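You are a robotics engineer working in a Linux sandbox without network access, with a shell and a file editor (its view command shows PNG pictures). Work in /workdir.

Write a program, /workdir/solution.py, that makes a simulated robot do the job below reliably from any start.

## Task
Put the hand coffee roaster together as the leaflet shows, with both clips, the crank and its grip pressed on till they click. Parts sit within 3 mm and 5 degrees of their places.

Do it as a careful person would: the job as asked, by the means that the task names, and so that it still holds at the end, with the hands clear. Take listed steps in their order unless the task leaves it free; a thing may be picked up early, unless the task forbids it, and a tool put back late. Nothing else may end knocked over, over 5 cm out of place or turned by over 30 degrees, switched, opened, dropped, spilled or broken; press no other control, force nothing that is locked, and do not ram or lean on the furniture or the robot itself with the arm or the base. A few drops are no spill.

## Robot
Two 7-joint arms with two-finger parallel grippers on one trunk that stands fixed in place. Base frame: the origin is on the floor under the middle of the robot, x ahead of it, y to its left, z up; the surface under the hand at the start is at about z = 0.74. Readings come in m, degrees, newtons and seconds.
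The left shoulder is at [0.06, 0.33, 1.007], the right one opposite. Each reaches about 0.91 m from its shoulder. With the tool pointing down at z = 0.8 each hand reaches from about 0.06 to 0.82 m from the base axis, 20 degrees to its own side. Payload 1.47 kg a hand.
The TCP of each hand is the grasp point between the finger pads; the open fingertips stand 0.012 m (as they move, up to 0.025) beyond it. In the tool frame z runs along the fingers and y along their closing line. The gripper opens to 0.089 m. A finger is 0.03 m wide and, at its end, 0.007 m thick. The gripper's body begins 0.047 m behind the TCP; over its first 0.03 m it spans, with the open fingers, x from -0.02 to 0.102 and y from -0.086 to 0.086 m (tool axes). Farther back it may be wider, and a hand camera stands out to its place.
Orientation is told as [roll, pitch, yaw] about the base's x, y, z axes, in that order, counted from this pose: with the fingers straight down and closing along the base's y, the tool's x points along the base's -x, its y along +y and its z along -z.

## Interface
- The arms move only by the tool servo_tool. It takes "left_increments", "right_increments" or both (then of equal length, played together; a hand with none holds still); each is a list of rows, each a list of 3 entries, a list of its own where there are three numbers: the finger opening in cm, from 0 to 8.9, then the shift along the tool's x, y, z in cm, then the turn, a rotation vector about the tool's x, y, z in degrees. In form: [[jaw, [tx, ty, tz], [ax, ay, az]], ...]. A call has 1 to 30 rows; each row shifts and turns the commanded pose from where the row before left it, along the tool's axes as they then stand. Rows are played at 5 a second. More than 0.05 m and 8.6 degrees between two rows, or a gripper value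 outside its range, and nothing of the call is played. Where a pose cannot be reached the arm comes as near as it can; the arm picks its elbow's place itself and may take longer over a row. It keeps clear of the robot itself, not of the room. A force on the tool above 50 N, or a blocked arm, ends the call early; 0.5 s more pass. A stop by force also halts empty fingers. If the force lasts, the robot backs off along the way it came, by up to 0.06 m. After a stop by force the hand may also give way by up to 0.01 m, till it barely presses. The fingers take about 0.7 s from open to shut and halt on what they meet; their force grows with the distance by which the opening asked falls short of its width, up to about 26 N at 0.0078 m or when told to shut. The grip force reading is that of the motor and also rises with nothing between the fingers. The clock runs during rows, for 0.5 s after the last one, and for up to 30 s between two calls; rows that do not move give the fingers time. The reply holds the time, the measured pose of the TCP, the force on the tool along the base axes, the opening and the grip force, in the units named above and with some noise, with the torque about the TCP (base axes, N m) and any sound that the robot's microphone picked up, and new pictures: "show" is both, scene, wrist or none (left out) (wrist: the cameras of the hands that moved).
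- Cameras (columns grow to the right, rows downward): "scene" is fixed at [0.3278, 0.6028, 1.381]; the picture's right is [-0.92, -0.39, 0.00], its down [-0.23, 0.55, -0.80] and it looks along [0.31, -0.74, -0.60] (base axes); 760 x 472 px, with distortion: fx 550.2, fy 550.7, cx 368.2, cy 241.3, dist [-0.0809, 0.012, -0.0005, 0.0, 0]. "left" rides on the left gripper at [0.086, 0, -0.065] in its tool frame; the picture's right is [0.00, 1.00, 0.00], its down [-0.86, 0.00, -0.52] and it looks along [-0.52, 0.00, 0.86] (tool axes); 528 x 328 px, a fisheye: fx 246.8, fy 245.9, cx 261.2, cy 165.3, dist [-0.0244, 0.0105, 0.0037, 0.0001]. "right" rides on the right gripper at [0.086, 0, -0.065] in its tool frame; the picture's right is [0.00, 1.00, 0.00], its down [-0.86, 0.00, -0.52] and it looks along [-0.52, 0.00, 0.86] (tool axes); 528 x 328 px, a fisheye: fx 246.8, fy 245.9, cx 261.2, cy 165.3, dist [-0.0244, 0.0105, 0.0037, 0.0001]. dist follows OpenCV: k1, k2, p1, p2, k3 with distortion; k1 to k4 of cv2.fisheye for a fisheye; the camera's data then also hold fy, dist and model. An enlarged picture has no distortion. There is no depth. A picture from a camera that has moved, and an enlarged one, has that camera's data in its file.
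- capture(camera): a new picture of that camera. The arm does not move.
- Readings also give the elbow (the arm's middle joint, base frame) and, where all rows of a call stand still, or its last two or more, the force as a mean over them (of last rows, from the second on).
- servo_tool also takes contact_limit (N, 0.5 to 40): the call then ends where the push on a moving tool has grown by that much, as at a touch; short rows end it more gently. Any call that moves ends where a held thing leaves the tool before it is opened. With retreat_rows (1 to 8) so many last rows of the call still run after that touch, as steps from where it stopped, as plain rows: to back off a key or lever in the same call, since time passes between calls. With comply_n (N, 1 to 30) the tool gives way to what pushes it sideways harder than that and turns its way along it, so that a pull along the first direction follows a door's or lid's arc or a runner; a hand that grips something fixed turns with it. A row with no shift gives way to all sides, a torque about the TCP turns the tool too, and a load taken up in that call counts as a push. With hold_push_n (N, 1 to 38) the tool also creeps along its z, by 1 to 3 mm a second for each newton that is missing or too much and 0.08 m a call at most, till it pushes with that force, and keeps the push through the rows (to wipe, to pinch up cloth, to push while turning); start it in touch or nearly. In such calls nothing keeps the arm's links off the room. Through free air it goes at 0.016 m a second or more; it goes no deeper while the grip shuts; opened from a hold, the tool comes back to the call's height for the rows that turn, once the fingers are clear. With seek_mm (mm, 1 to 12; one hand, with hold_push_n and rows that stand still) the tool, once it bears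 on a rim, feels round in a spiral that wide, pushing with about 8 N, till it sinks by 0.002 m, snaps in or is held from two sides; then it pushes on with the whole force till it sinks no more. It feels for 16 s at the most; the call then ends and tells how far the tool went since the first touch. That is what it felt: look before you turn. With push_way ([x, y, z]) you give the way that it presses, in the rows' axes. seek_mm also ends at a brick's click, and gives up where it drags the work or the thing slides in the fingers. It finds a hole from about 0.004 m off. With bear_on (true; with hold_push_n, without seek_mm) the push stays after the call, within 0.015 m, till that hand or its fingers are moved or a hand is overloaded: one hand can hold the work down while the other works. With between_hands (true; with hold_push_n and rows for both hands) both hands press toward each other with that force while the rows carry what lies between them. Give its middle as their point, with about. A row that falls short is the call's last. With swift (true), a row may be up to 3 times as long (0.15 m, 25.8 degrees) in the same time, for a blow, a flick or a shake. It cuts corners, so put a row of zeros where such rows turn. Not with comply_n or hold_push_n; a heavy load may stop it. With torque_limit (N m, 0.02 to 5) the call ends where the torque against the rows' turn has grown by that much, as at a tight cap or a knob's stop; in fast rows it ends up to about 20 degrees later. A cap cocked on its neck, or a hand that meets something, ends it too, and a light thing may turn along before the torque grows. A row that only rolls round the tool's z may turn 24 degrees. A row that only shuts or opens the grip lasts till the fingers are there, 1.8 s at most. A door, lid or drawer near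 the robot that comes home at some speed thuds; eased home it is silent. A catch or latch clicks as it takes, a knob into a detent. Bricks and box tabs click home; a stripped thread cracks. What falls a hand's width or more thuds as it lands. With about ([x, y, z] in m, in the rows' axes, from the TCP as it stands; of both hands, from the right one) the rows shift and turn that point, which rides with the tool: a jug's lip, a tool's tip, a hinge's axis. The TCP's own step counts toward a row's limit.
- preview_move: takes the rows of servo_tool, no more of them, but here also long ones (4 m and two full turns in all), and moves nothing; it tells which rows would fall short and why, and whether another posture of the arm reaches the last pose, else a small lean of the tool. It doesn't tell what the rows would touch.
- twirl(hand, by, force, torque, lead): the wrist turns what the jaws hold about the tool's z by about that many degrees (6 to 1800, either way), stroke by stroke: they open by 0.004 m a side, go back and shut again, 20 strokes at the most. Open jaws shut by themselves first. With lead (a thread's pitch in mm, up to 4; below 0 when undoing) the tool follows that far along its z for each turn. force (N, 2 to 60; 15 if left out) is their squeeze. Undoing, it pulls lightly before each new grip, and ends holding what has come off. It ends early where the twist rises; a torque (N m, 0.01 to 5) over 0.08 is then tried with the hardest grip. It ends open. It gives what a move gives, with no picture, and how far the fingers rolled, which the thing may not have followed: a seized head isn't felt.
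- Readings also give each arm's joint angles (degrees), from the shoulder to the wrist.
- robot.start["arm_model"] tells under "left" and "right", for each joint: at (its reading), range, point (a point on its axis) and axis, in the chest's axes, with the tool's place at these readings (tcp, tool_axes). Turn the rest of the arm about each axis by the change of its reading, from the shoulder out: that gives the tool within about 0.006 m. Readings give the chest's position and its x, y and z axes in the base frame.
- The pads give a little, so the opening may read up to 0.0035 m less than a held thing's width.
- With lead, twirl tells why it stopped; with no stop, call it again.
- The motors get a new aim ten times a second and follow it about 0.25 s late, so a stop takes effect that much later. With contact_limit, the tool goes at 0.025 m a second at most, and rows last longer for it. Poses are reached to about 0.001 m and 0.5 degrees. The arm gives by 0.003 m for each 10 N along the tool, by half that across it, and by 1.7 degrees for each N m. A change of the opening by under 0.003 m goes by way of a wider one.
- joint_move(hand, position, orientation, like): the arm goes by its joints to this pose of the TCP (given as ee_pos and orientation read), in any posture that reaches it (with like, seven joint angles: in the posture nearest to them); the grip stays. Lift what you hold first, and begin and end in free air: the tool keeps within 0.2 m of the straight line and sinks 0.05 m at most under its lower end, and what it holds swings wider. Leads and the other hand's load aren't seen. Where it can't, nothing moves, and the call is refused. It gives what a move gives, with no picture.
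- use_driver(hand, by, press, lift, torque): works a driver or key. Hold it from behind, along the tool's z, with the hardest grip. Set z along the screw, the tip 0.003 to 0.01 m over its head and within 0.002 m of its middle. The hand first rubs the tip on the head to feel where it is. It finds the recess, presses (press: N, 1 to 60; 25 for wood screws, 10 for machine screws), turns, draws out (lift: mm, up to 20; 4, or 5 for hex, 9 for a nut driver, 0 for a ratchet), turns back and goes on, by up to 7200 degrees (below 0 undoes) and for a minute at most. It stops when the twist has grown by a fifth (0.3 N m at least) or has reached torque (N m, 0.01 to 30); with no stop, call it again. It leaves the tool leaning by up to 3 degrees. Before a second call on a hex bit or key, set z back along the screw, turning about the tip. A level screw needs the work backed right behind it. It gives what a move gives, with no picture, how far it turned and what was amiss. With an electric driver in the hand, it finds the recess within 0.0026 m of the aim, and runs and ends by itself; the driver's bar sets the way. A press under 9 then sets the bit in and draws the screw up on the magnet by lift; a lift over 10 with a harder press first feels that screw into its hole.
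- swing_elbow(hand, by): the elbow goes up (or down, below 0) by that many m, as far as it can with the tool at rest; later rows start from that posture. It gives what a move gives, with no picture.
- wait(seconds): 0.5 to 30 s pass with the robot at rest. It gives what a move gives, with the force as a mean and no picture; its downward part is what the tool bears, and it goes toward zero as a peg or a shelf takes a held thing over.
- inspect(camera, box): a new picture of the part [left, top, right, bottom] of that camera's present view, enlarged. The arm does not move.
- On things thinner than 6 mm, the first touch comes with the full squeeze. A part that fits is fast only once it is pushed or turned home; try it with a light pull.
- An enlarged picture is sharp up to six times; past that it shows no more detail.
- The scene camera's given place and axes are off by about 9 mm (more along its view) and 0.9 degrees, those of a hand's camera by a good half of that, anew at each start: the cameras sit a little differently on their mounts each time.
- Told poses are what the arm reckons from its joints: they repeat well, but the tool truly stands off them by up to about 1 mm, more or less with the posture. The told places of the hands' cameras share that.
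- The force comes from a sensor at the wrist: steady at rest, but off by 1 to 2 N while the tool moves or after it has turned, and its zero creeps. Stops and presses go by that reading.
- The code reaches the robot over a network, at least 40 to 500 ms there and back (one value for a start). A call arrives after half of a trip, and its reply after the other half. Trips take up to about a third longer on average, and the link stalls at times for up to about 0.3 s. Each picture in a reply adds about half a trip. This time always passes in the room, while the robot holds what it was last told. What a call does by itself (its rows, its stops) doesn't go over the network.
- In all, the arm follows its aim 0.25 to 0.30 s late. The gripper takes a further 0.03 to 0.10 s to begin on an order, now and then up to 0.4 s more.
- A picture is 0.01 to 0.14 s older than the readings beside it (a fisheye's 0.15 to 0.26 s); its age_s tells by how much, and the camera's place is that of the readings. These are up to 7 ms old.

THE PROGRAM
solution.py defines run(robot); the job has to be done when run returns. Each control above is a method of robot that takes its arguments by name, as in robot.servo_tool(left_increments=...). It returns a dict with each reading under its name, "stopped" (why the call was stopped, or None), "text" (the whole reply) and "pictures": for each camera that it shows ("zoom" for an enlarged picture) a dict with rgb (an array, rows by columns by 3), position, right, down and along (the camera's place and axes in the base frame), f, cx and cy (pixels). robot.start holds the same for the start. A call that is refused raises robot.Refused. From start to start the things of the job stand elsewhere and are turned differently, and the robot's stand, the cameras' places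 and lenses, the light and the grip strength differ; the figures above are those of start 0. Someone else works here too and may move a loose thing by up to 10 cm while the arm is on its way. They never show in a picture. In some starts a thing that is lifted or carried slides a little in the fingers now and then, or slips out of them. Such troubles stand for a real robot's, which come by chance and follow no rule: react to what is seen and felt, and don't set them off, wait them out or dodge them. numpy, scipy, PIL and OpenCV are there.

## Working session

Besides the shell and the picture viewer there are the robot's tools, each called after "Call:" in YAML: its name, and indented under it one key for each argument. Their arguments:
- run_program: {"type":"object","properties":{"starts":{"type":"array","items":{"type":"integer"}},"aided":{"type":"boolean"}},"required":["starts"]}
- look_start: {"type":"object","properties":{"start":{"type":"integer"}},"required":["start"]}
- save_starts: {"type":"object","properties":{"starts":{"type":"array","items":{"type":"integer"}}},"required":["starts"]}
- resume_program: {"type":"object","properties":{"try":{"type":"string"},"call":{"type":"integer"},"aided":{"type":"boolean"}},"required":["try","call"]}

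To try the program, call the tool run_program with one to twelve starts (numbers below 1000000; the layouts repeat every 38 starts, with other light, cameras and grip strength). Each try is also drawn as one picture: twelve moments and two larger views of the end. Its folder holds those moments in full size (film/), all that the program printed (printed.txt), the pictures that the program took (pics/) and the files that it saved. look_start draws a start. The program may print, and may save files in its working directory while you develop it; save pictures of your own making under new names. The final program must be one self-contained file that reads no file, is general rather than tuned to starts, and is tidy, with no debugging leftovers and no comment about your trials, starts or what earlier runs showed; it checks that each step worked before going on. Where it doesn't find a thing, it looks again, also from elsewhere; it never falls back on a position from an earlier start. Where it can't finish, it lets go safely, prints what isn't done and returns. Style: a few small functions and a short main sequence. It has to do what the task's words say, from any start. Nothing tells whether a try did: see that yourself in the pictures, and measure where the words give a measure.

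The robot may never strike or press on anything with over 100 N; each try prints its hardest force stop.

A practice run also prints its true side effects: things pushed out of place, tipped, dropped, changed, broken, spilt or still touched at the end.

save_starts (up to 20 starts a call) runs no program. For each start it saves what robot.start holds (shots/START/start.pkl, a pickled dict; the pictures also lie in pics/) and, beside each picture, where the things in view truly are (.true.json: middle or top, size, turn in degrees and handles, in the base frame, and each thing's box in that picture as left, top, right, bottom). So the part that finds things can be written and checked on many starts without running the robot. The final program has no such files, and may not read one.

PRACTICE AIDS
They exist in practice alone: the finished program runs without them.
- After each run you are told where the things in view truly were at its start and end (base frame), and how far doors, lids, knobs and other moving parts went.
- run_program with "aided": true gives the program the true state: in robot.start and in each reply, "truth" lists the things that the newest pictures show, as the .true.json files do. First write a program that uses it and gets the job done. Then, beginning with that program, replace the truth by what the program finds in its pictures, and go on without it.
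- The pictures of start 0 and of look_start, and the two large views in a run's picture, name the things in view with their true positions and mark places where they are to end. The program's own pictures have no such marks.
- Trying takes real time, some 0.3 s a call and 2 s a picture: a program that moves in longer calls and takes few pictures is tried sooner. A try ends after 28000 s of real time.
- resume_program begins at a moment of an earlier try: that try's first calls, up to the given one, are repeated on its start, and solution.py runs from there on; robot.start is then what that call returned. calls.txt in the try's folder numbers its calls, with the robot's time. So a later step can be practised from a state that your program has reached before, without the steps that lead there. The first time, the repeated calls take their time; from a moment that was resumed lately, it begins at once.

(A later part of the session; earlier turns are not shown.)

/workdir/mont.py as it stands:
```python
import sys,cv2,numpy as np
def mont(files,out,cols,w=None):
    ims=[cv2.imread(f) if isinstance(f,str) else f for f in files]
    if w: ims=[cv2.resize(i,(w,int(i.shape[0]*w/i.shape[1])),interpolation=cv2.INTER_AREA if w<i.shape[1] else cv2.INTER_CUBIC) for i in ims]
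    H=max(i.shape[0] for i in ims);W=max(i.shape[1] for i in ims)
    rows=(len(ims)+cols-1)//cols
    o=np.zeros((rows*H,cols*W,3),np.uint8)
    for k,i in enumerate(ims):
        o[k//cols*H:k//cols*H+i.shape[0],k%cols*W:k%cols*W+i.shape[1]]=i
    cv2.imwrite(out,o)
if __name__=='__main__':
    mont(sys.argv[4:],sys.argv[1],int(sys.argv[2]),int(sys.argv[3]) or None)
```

View /tmp/e1.png

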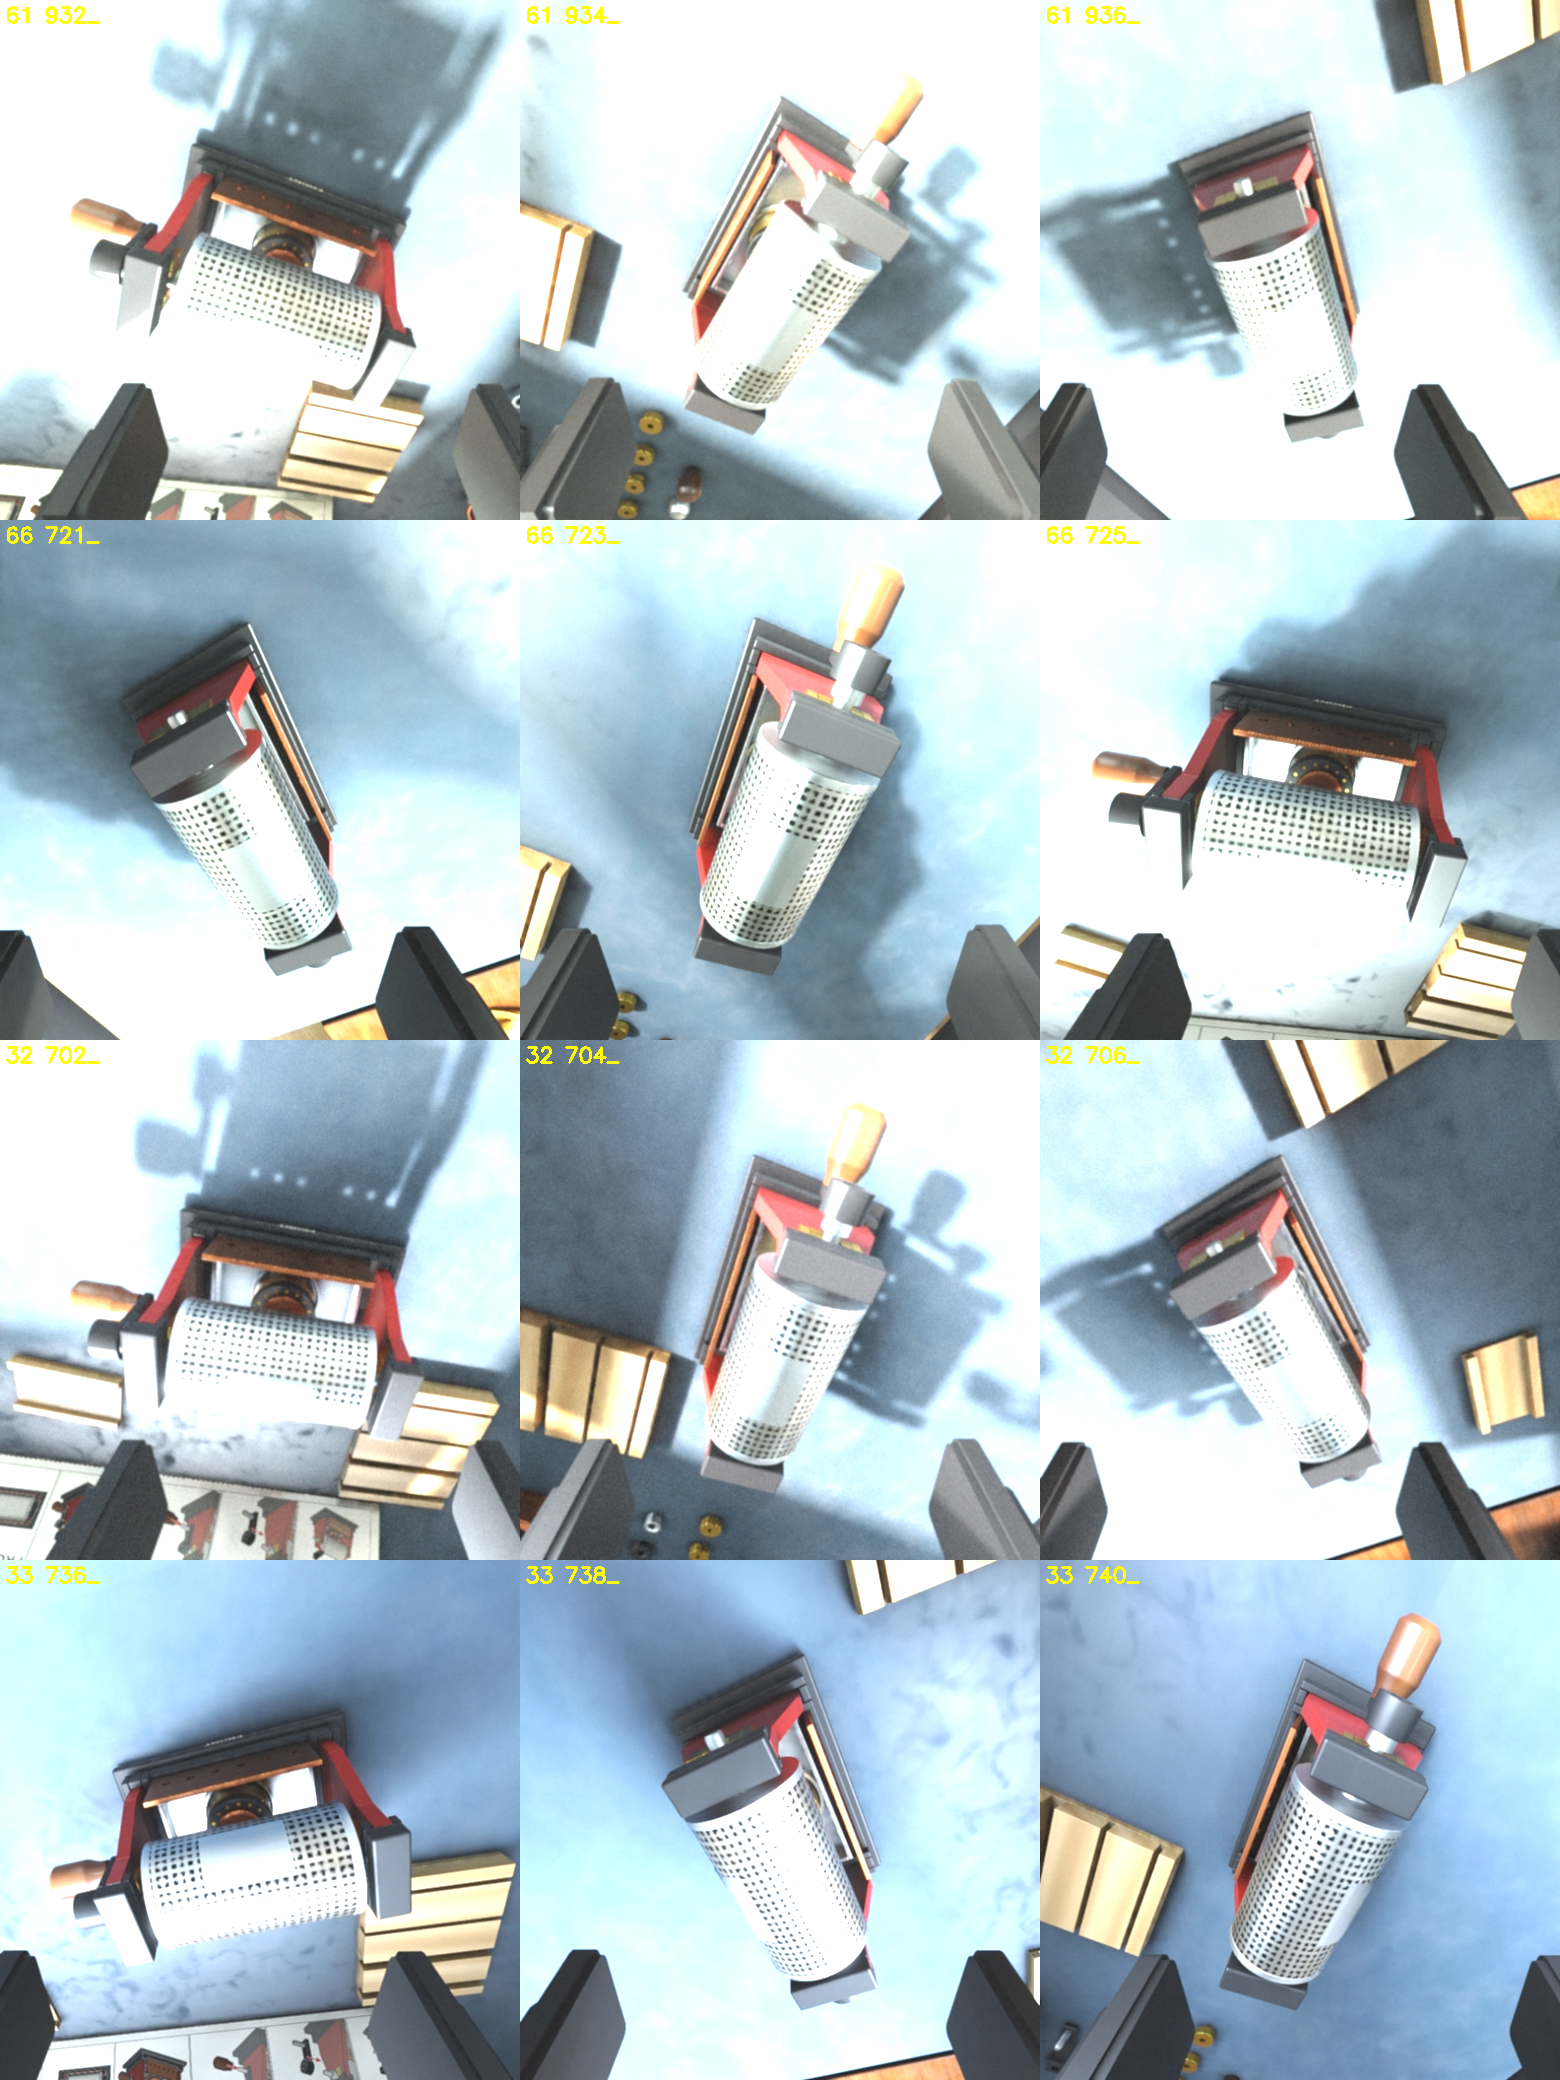

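View /tmp/e2.png

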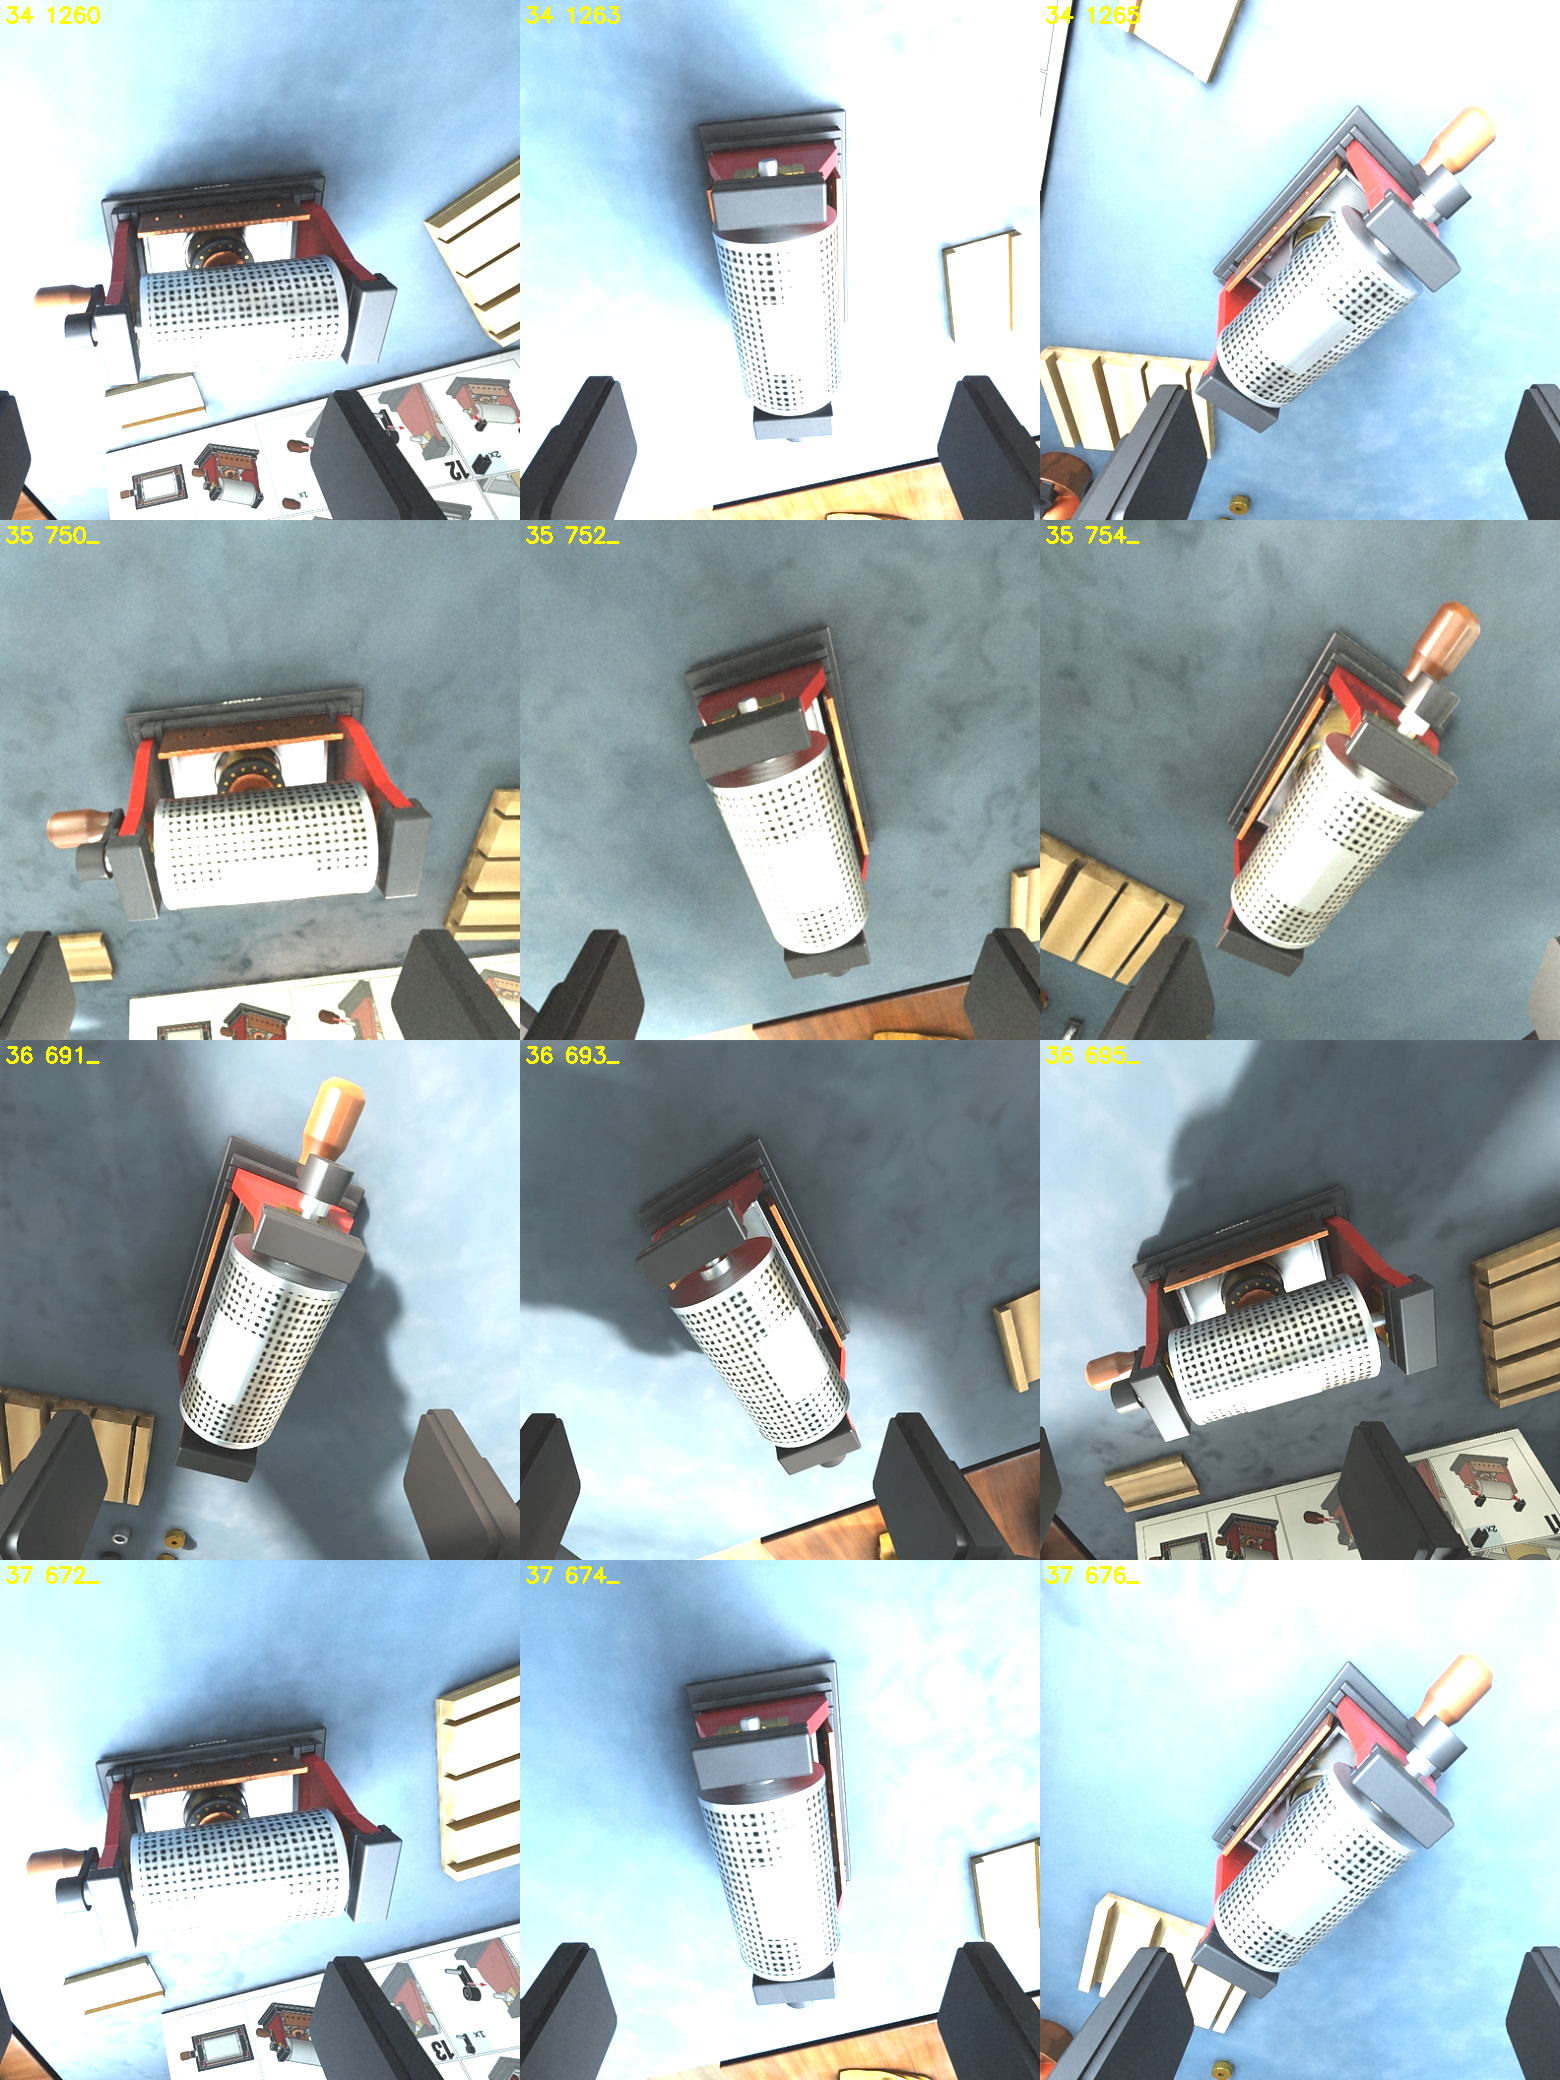

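View /tmp/e3.png

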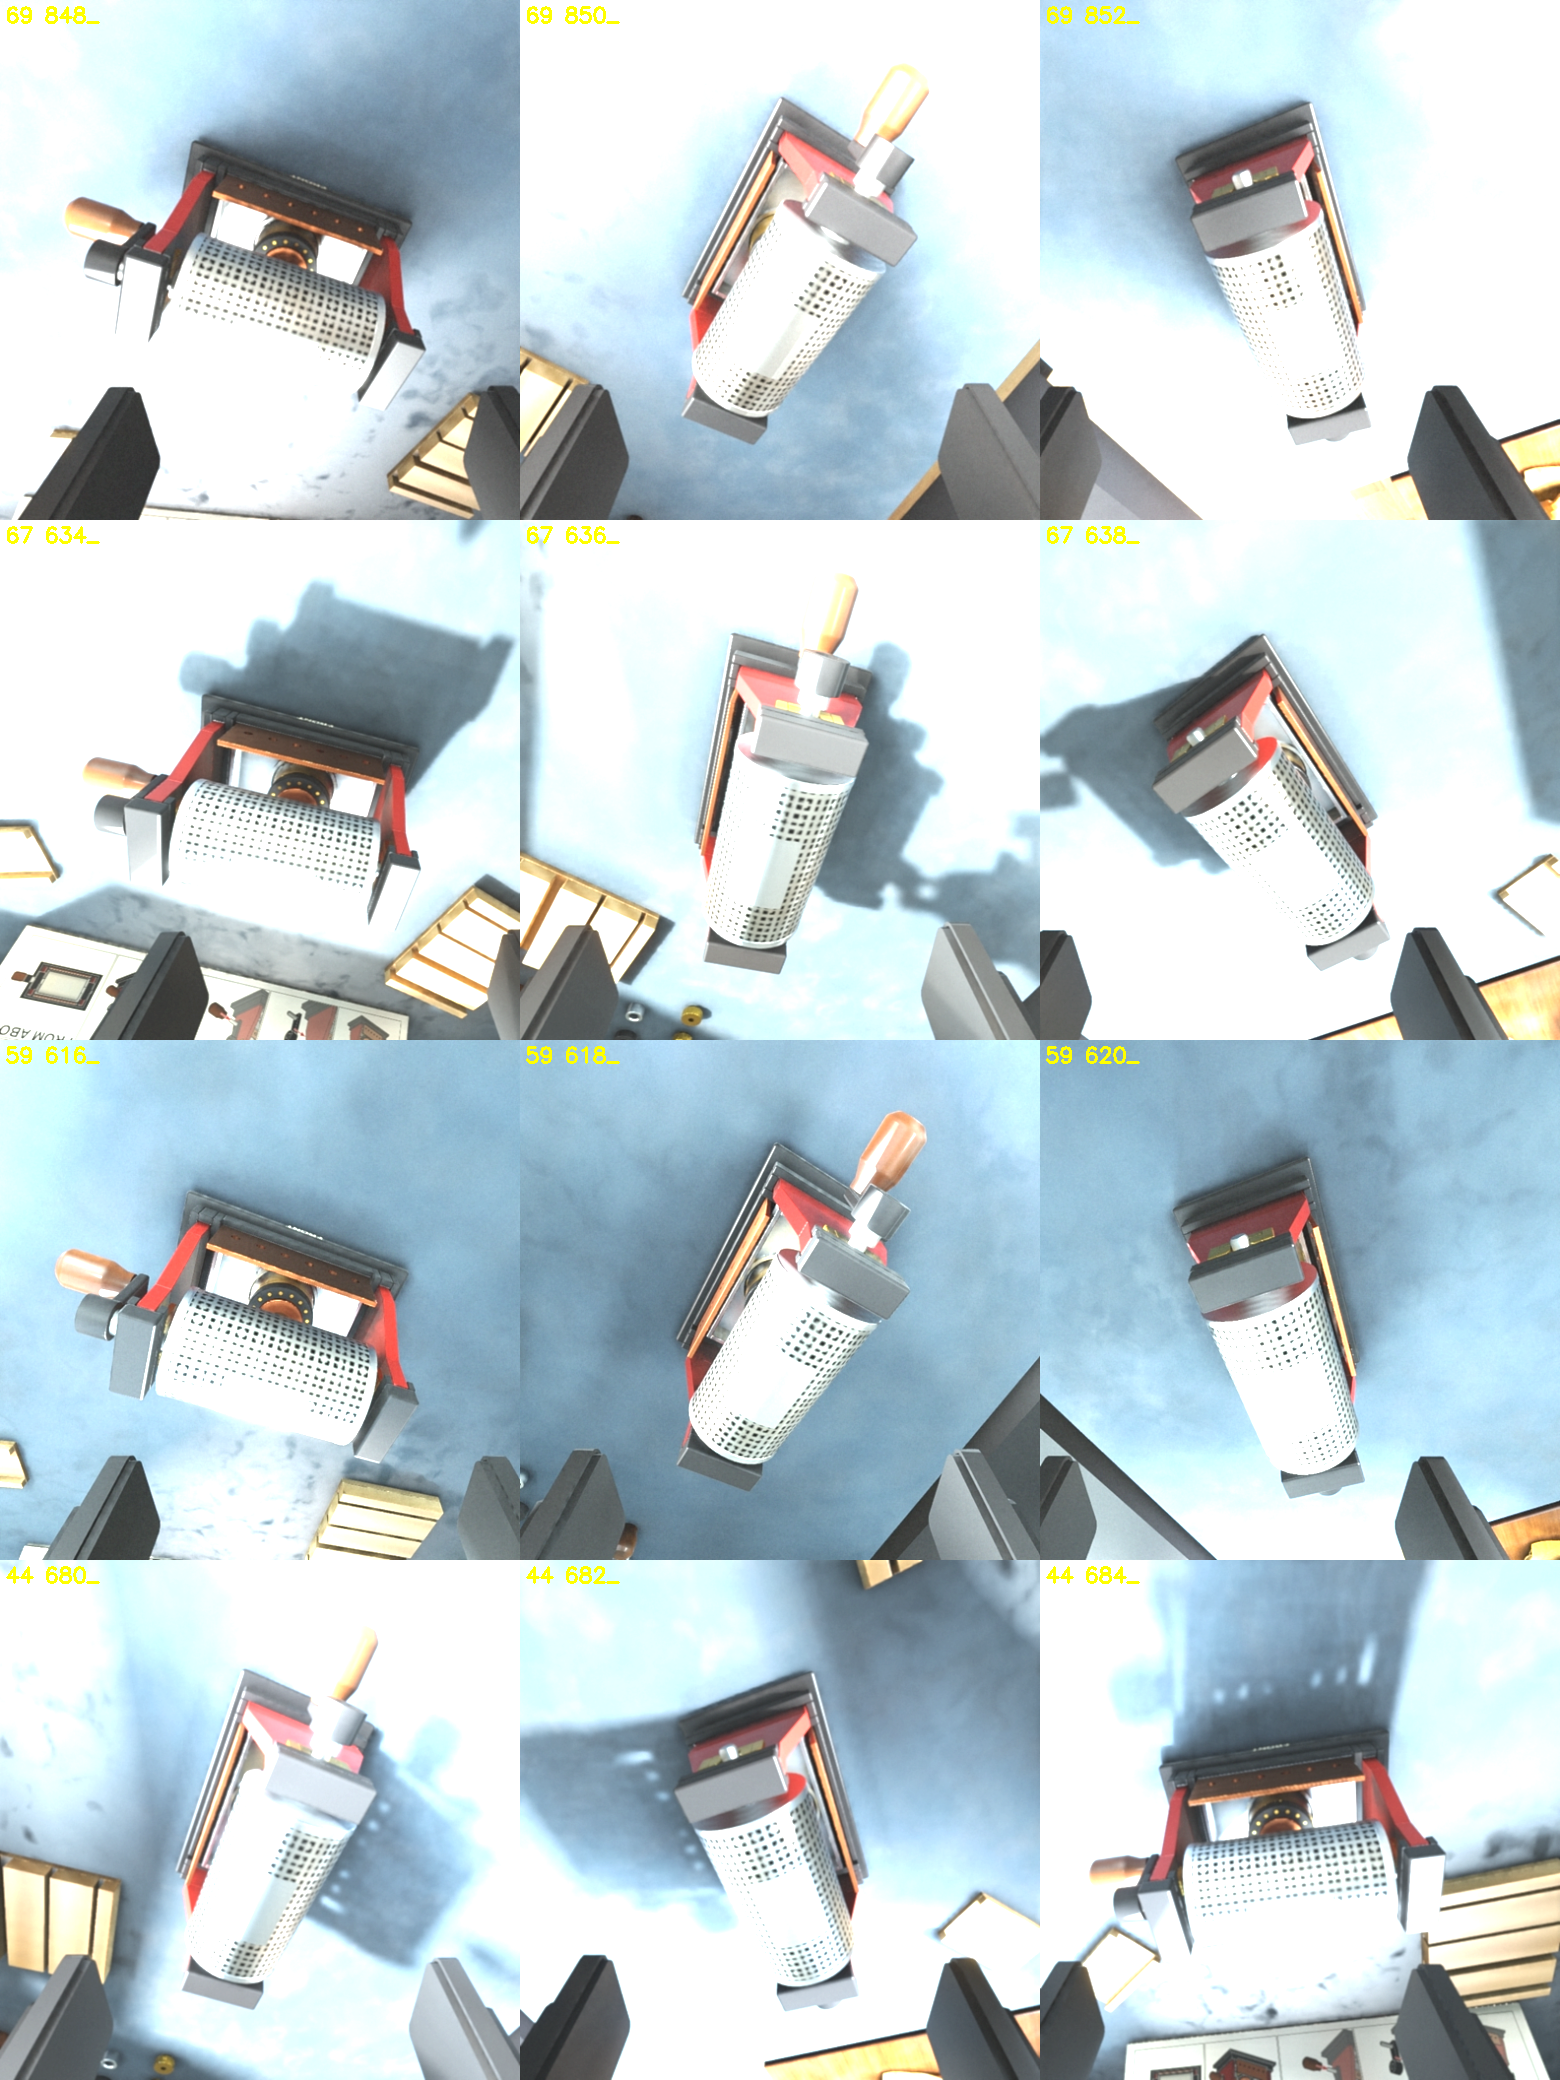

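```bash
cd /workdir; cat src/c_view.py | sed -n 1,166p; sed -n 1,86p src/g_look.py; cat t88.py | head -40
```

```text
# ---------------------------------------------------------------- pictures

def sample(image, pixels):
    grid = pixels.astype(np.float32).reshape(-1, 2)
    rows = np.pad(grid, ((0, -len(grid) % 512), (0, 0))).reshape(-1, 512, 2)
    values = cv2.remap(image, rows, None, cv2.INTER_LINEAR)
    return values.reshape(-1, image.shape[2])[:len(grid)].reshape(*pixels.shape[:-1], -1)


def told_camera(picture):
    axes = np.array([picture['right'], picture['down'], picture['along']]).T
    return frame(1000 * np.array(picture['position']), Rotation.from_matrix(axes).as_matrix())


class View:
    """An enlarged picture of a hand's camera, with that camera's pose."""

    def __init__(self, picture, gap, correction):
        self.picture, self.f, self.centre = picture, picture['f'], np.array([picture['cx'], picture['cy']])
        self.size, self.limbs = picture['rgb'].shape[:2], limbs(told_camera(picture) @ inv(MOUNT), gap)
        self.correct(correction)

    @property
    def tone(self):
        return cv2.LUT(self.picture['rgb'], np.log(np.arange(256, dtype=np.float32) + 25))

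    @property
    def warmth(self):
        return cv2.transform(self.tone, np.array([(1.0, 0, -1)]))

    def correct(self, correction):
        self.camera, self.drift = told_camera(self.picture) @ correction, np.eye(4)
        self.eye = self.camera[:3, 3]

    def anchor(self, motion):
        """Moves the camera so that things which it showed as moved by this motion are in their places."""
        self.camera, self.drift = inv(motion) @ self.camera, inv(motion) @ self.drift
        self.eye = self.camera[:3, 3]

    def pixels(self, points):
        seen = (points - self.eye) @ self.camera[:3, :3]
        return self.f * seen[..., :2] / seen[..., 2:] + self.centre

    def shows(self, pixels, border=4):
        return ((pixels > border) & (pixels < np.array(self.size[::-1]) - 1 - border)).all(-1)

    def scale(self, point):
        """Pixels to a millimetre at this point."""
        return self.f / ((point - self.eye) @ self.camera[:3, 2])

    def trace(self, points, tangents):
        """Pixels of edge points and the edges' normals in the picture."""
        pixels = self.pixels(points)
        along = self.pixels(points + 0.1 * tangents) - pixels
        return pixels, unit(along[..., ::-1] * (1, -1))

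    def edges(self, things, others=()):
        """Points and tangents of the things' edges, as far as the picture shows them."""
        points, tangents = outlines(things, self.eye, [*others, *self.limbs])
        shown = self.shows(self.pixels(points))
        return points[shown], tangents[shown]

    def mask(self, things):
        """An image that is one where these things are."""
        mask = np.zeros(self.size, np.uint8)
        for corners in (apply(thing.pose, solid.corners) for thing in things for solid in thing.shape.solids):
            if ((corners - self.eye) @ self.camera[:3, 2]).min() > 5:
                cv2.fillConvexPoly(mask, cv2.convexHull(self.pixels(corners).round().astype(np.int32)), 1)
        return mask

    @lru_cache(10)
    def slopes(self, blur):
        return slope_products(self.tone, blur)

    def contrast(self, pixels, normals, blur):
        return across(sample(self.slopes(blur), pixels), normals[..., 0], normals[..., 1])


def slope_products(tone, blur):
    smooth = cv2.GaussianBlur(tone, (0, 0), blur)
    slopes = [cv2.Sobel(smooth, -1, *order) * blur / 8 for order in ((1, 0), (0, 1))]
    return np.dstack([cv2.transform(slopes[a] * slopes[b], np.full((1, 3), 1 / 3))
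                      for a, b in ((0, 0), (0, 1), (1, 1))])


def across(products, nx, ny):
    """How strongly the colour changes along this normal, less how strongly it does square to it."""
    xx, xy, yy = np.moveaxis(products, -1, 0)
    power = np.maximum(xx * (nx * nx) + xy * (2 * nx * ny) + yy * (ny * ny), 0)
    return np.maximum(np.sqrt(power) - np.sqrt(np.maximum(xx + yy - power, 0)), 0)


def saturate(contrast):
    return contrast ** 2 / (contrast ** 2 + 0.02 ** 2)


def nearest_edges(view, pixels, normals, reach):
    """For each point: the step along its normal to the likeliest edge, and that edge's weight."""
    steps = np.linspace(-2.5, 2.5, 2 * int(5 * reach) + 1) * reach
    profile = view.contrast(pixels[:, None] + normals[:, None] * steps[:, None], normals[:, None], 1.0)
    before, here, after = profile[:, :-2], profile[:, 1:-1], profile[:, 2:]
    merit = saturate(here) * (here >= before) * (here > after) * np.exp(-0.5 * (steps[1:-1] / reach) ** 2)
    k = np.arange(len(pixels)), merit.argmax(1)
    fine = 0.5 * (after[k] - before[k]) / np.maximum(2 * here[k] - before[k] - after[k], 1e-6)
    return steps[k[1] + 1] + fine.clip(-0.5, 0.5) * (steps[1] - steps[0]), merit[k]


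def fit_edges(shots, motion, freedom, reaches=(4, 3, 2, 2, 1.5, 1.2)):
    """The numbers x for which motion(x, view) lays the outlines onto the edges in the views.

    shots holds (view, points, tangents); freedom tells how far each number is likely to stray
    from zero. Also gives the support: the share of the outlines that the pictures bear out.
    """
    freedom = np.array(freedom, float)
    x, steps = np.zeros(len(freedom)), np.diag(freedom) * 1e-3
    for reach in reaches:
        matrix, pull, merits = np.eye(len(x)), -x / np.maximum(freedom, 1e-9), []
        for view, points, tangents in shots:
            pose = motion(x, view)
            pixels, normals = view.trace(apply(pose, points), tangents @ pose[:3, :3].T)
            miss, merit = nearest_edges(view, pixels, normals, reach)
            slopes = 1e3 * np.array([dot(view.pixels(apply(motion(x + s, view), points)) - pixels, normals)
                                     for s in steps])
            weighted = slopes * merit / (3 * reach) ** 2
            matrix, pull = matrix + weighted @ slopes.T, pull + weighted @ miss
            merits.append(merit)
        x += np.linalg.solve(matrix, pull) * freedom
    return x, np.concatenate(merits).mean()


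def best_trial(shots, pivot, spread, steps):
    """Tries motions about the pivot on a grid, and gives the one that puts most outline on edges."""
    radius = max(norm(points - points.mean(0), axis=1).max() for _, points, _ in shots)
    steps = [*steps] + [np.degrees(steps[0] / radius)] * 3
    grid = np.array(list(product(*[np.linspace(-s, s, 2 * int(np.ceil(s / d)) + 1) for s, d in zip(spread, steps)])))
    trials, score = pivot @ nudges(grid) @ inv(pivot), 0
    for view, points, tangents in shots:
        k = np.linspace(0, len(points) - 1, min(len(points), 200)).astype(int)
        blur = max(1.0, round(0.5 * steps[0] * view.scale(points.mean(0))))
        traces = (view.trace(apply(some, points[k]), tangents[k] @ some[:, :3, :3].swapaxes(1, 2))
                  for some in batches(trials, 200))
        score = score + np.concatenate([saturate(view.contrast(*trace, blur) / 2).sum(1) for trace in traces])
    return trials[np.argmax(score * (1 + 0.08 / (1 + ((3 * grid / np.maximum(spread, 1e-9)) ** 2).sum(1))))]


def register(views, things, others, spread, freedom, pivot=None):
    """The motion that takes these things to where the views show them, and its support.

    spread bounds the search and freedom the fit after it, as nudges of the pivot.
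    """
    pivot = shift(*things[0].middle) if pivot is None else pivot
    facing = [view for view in views if view.shows(view.pixels(things[0].corners)).any()]
    shots = [shot for shot in ((view, *view.edges(things, others)) for view in facing) if len(shot[1]) > 30]
    if not shots:
        return np.eye(4), 0.0
    rough = best_trial(shots, pivot, spread, [max(spread[:3]) / 8 + 0.2] * 3)
    x, support = fit_edges(shots, lambda x, _: rough @ pivot @ nudge(x) @ inv(pivot), freedom)
    return rough @ pivot @ nudge(x) @ inv(pivot), support


def distance_to(mask):
    return cv2.distanceTransform(1 - mask, cv2.DIST_L2, 3)




# ---------------------------------------------------------------- getting to know the table

SURE, LIKELY, GOOD, FAINT = 0.52, 0.42, 0.36, 0.2


def fit_fingers(views, depth):
    """The support, the camera's correction and the matched points of a fit to the fingers, begun at this depth."""
    for view in views:
        view.correct(shift(z=depth))
    camera, shots = views[0].camera, [(view, *view.edges(view.limbs[:2])) for view in views]
    rough = best_trial(shots, camera, (15, 15, 0, 0, 0, 0), (0.9, 0.9, 1))
    x, support = fit_edges(shots, lambda x, _: rough @ camera @ nudge(x) @ inv(camera), (3, 3, 3, 0.4, 0.4, 0.4),
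                           (8, 6, 4, 3, 2, 1.5, 1.5))
    motion = rough @ camera @ nudge(x) @ inv(camera)
    matches = [(view, points[::4], view.pixels(apply(motion, points[::4]))) for view, points, _ in shots]
    return support, shift(z=depth) @ inv(camera) @ inv(motion) @ camera, matches


def calibrate_on_fingers(hand):
    """Finds how the camera sits on its mount from the look of the fingers."""
    views = []
    for opening, radius in ((40, 36), (WIDE, 62)):
        hand.set_opening(opening)
        views.append(hand.look(apply(hand.pose, (0, 0, fingertip(opening) - 14)), radius))
    _, hand.correction, hand.matches = max((fit_fingers(views, depth) for depth in range(-24, 25, 3)), key=first)


def calibrate_on_base(bench, hand):
    """Refines the camera's mount, and the base's pose, from views of the base's four sides."""
    base, matches = bench.base, []
    eyes = apply(base.pose, [(0, -135, 225), (110, 0, 225), (0, 135, 225), (-110, 0, 225)])
    for view in (views := tour(bench, hand, eyes, base.middle, 105)):
        motion, support = register([view], [base], bench.things, (7, 7, 0, 0, 0, 2), (3, 3, 3, 0.5, 0.5, 1))
        points = view.edges([base], bench.things)[0][::8]
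        if support > 0.35:
            matches.append((view, points, view.pixels(apply(motion, points))))
    if len(matches) < max(2, len(views) - 1):
        raise Trouble('the base is not where it was')

    def misses(x):
        errors = [x / (5, 5, 5, 0.6, 0.6, 0.6, 5, 5, 0.5, 3)]
        base_motion = base.pose @ shift(*x[6:9]) @ turn(z=x[9]) @ inv(base.pose)
        for seen, pose in ((hand.matches, np.eye(4)), (matches, base_motion)):
            for view, points, pixels in seen:
                view.correct(hand.correction @ nudge(x[:6]))
                errors.append((view.pixels(apply(pose, points)) - pixels).ravel() * 2 / np.sqrt(len(points)))
        return np.concatenate(errors)

    x = least_squares(misses, np.zeros(10), loss='soft_l1', f_scale=0.3).x
    hand.correction, base.pose = hand.correction @ nudge(x[:6]), level(base.pose @ shift(*x[6:9]) @ turn(z=x[9]))
    return views


def overlook(bench, hand, x, y, spin):
    """A wide view of the table about this point."""
    pose = hand.spun(shift(x, y, 1050) @ DOWN, spin)
    for _ in range(2):
        pose = hand.spun(shift(*(x, y) + 70 * pose[:2, 0], 1050) @ DOWN, spin)
    while np.isinf(hand.strain(pose)):
        pose = hand.spun(shift(*pose[:2, 3] + 20 * unit((400, 200 * hand.sign) - pose[:2, 3]), 1050) @ DOWN, spin)
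    travel(bench, hand, pose)
    return hand.look(apply(pose, (-70, 0, 310)), 185)


def survey(bench, spin):
    views = []
    for hand in bench.hands:
        park(bench, bench.other(hand))
        for x, y in ((430, 280), (690, 280), (690, 80), (430, 80)):
            with suppress(Trouble):
                views.append(overlook(bench, hand, x, y * hand.sign, -spin * hand.sign))
    return views


def look_around(bench, point, radius):
    """Views of the point from about three sides, by the nearer of the empty hands and if need be by the other."""
    middle, views = np.array([min(point[0], 700), point[1], TABLE]), []
    for hand in sorted(bench.hands, key=lambda hand: -hand.sign * point[1]):
        eyes = [middle + apply(turn(z=yaw), (110, 0, 280)) for yaw in (70, 180, 290)]
        eyes = [eye for eye in eyes if all(norm(eye - view.eye) > 60 for view in views)]
        views += [] if hand.held else tour(bench, hand, eyes, point, radius)
    return views


import sys,re
exec(open('dev2.py').read())
for run in sys.argv[1:]:
    st=load_state(run)
    stock=[(m[1],np.array(m[2].split(),float)) for l in open(f'runs/{run}/log.txt') if (m:=re.search(r'stock (.*?) \[(.*?)\]',l)) and 'APP' not in l]
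    views=load_views(run,lambda d:d['who']=='overlook' and d['n']<40)
    class R: start={}
    b=Bench(R);b.ground,b.table=surroundings(views,[])
    out=[]
    for part in KIT:
        thing=Thing(part,np.eye(4));b.things+=[thing,*[Thing(h,p,thing) for h,p in part.load]]
        shape,others=b.whole(thing),b.rest(b.family(thing))
        sighted=sightings(views,shape,turned(shape,np.eye(4)),others,b.table&(distances(others)>6))
        found=sorted((appraise(views,Thing(shape,p),others) for p in sighted[:int(1+200/shape.radius)]),key=first,reverse=True)
        b.carry(thing,found[0][1])
        mark=lambda p:'T' if any(n==part.name and norm(apply(p,part.middle)[:2]-a[:2])<12 for n,a in stock) else 'f'
        out.append(part.name[:6]+' '+','.join('%.2f%s'%(s,mark(p)) for s,p in found[:3])+(str(found[0][1][:2,3].round()) if part is CLIP else ''))
    print(run,' | '.join(out),flush=True)
```

```bash
cd /workdir && python3 - <<'E'
import glob,cv2
from mont import mont
def ps(s): return sorted(glob.glob(f'runs/021_start{s}/pics/*_zoom.png'),key=lambda p:int(p.split('/')[-1].split('_')[0]))
def lab(p,w=260):
    im=cv2.imread(p); im=cv2.resize(im,(w,int(w*im.shape[0]/im.shape[1])),interpolation=cv2.INTER_AREA)
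    im=cv2.convertScaleAbs(im,alpha=1.2)
    cv2.putText(im,p.split("/")[-1].split('_')[0],(5,22),0,0.7,(0,255,255),2); return im
p=ps(34); print(len(p)); sel=[x for x in p if 440<int(x.split('/')[-1].split('_')[0])<720]
print(len(sel)); mont([lab(x) for x in sel[:56]],'/tmp/f34.png',7)
E
```

```text
414
93
```

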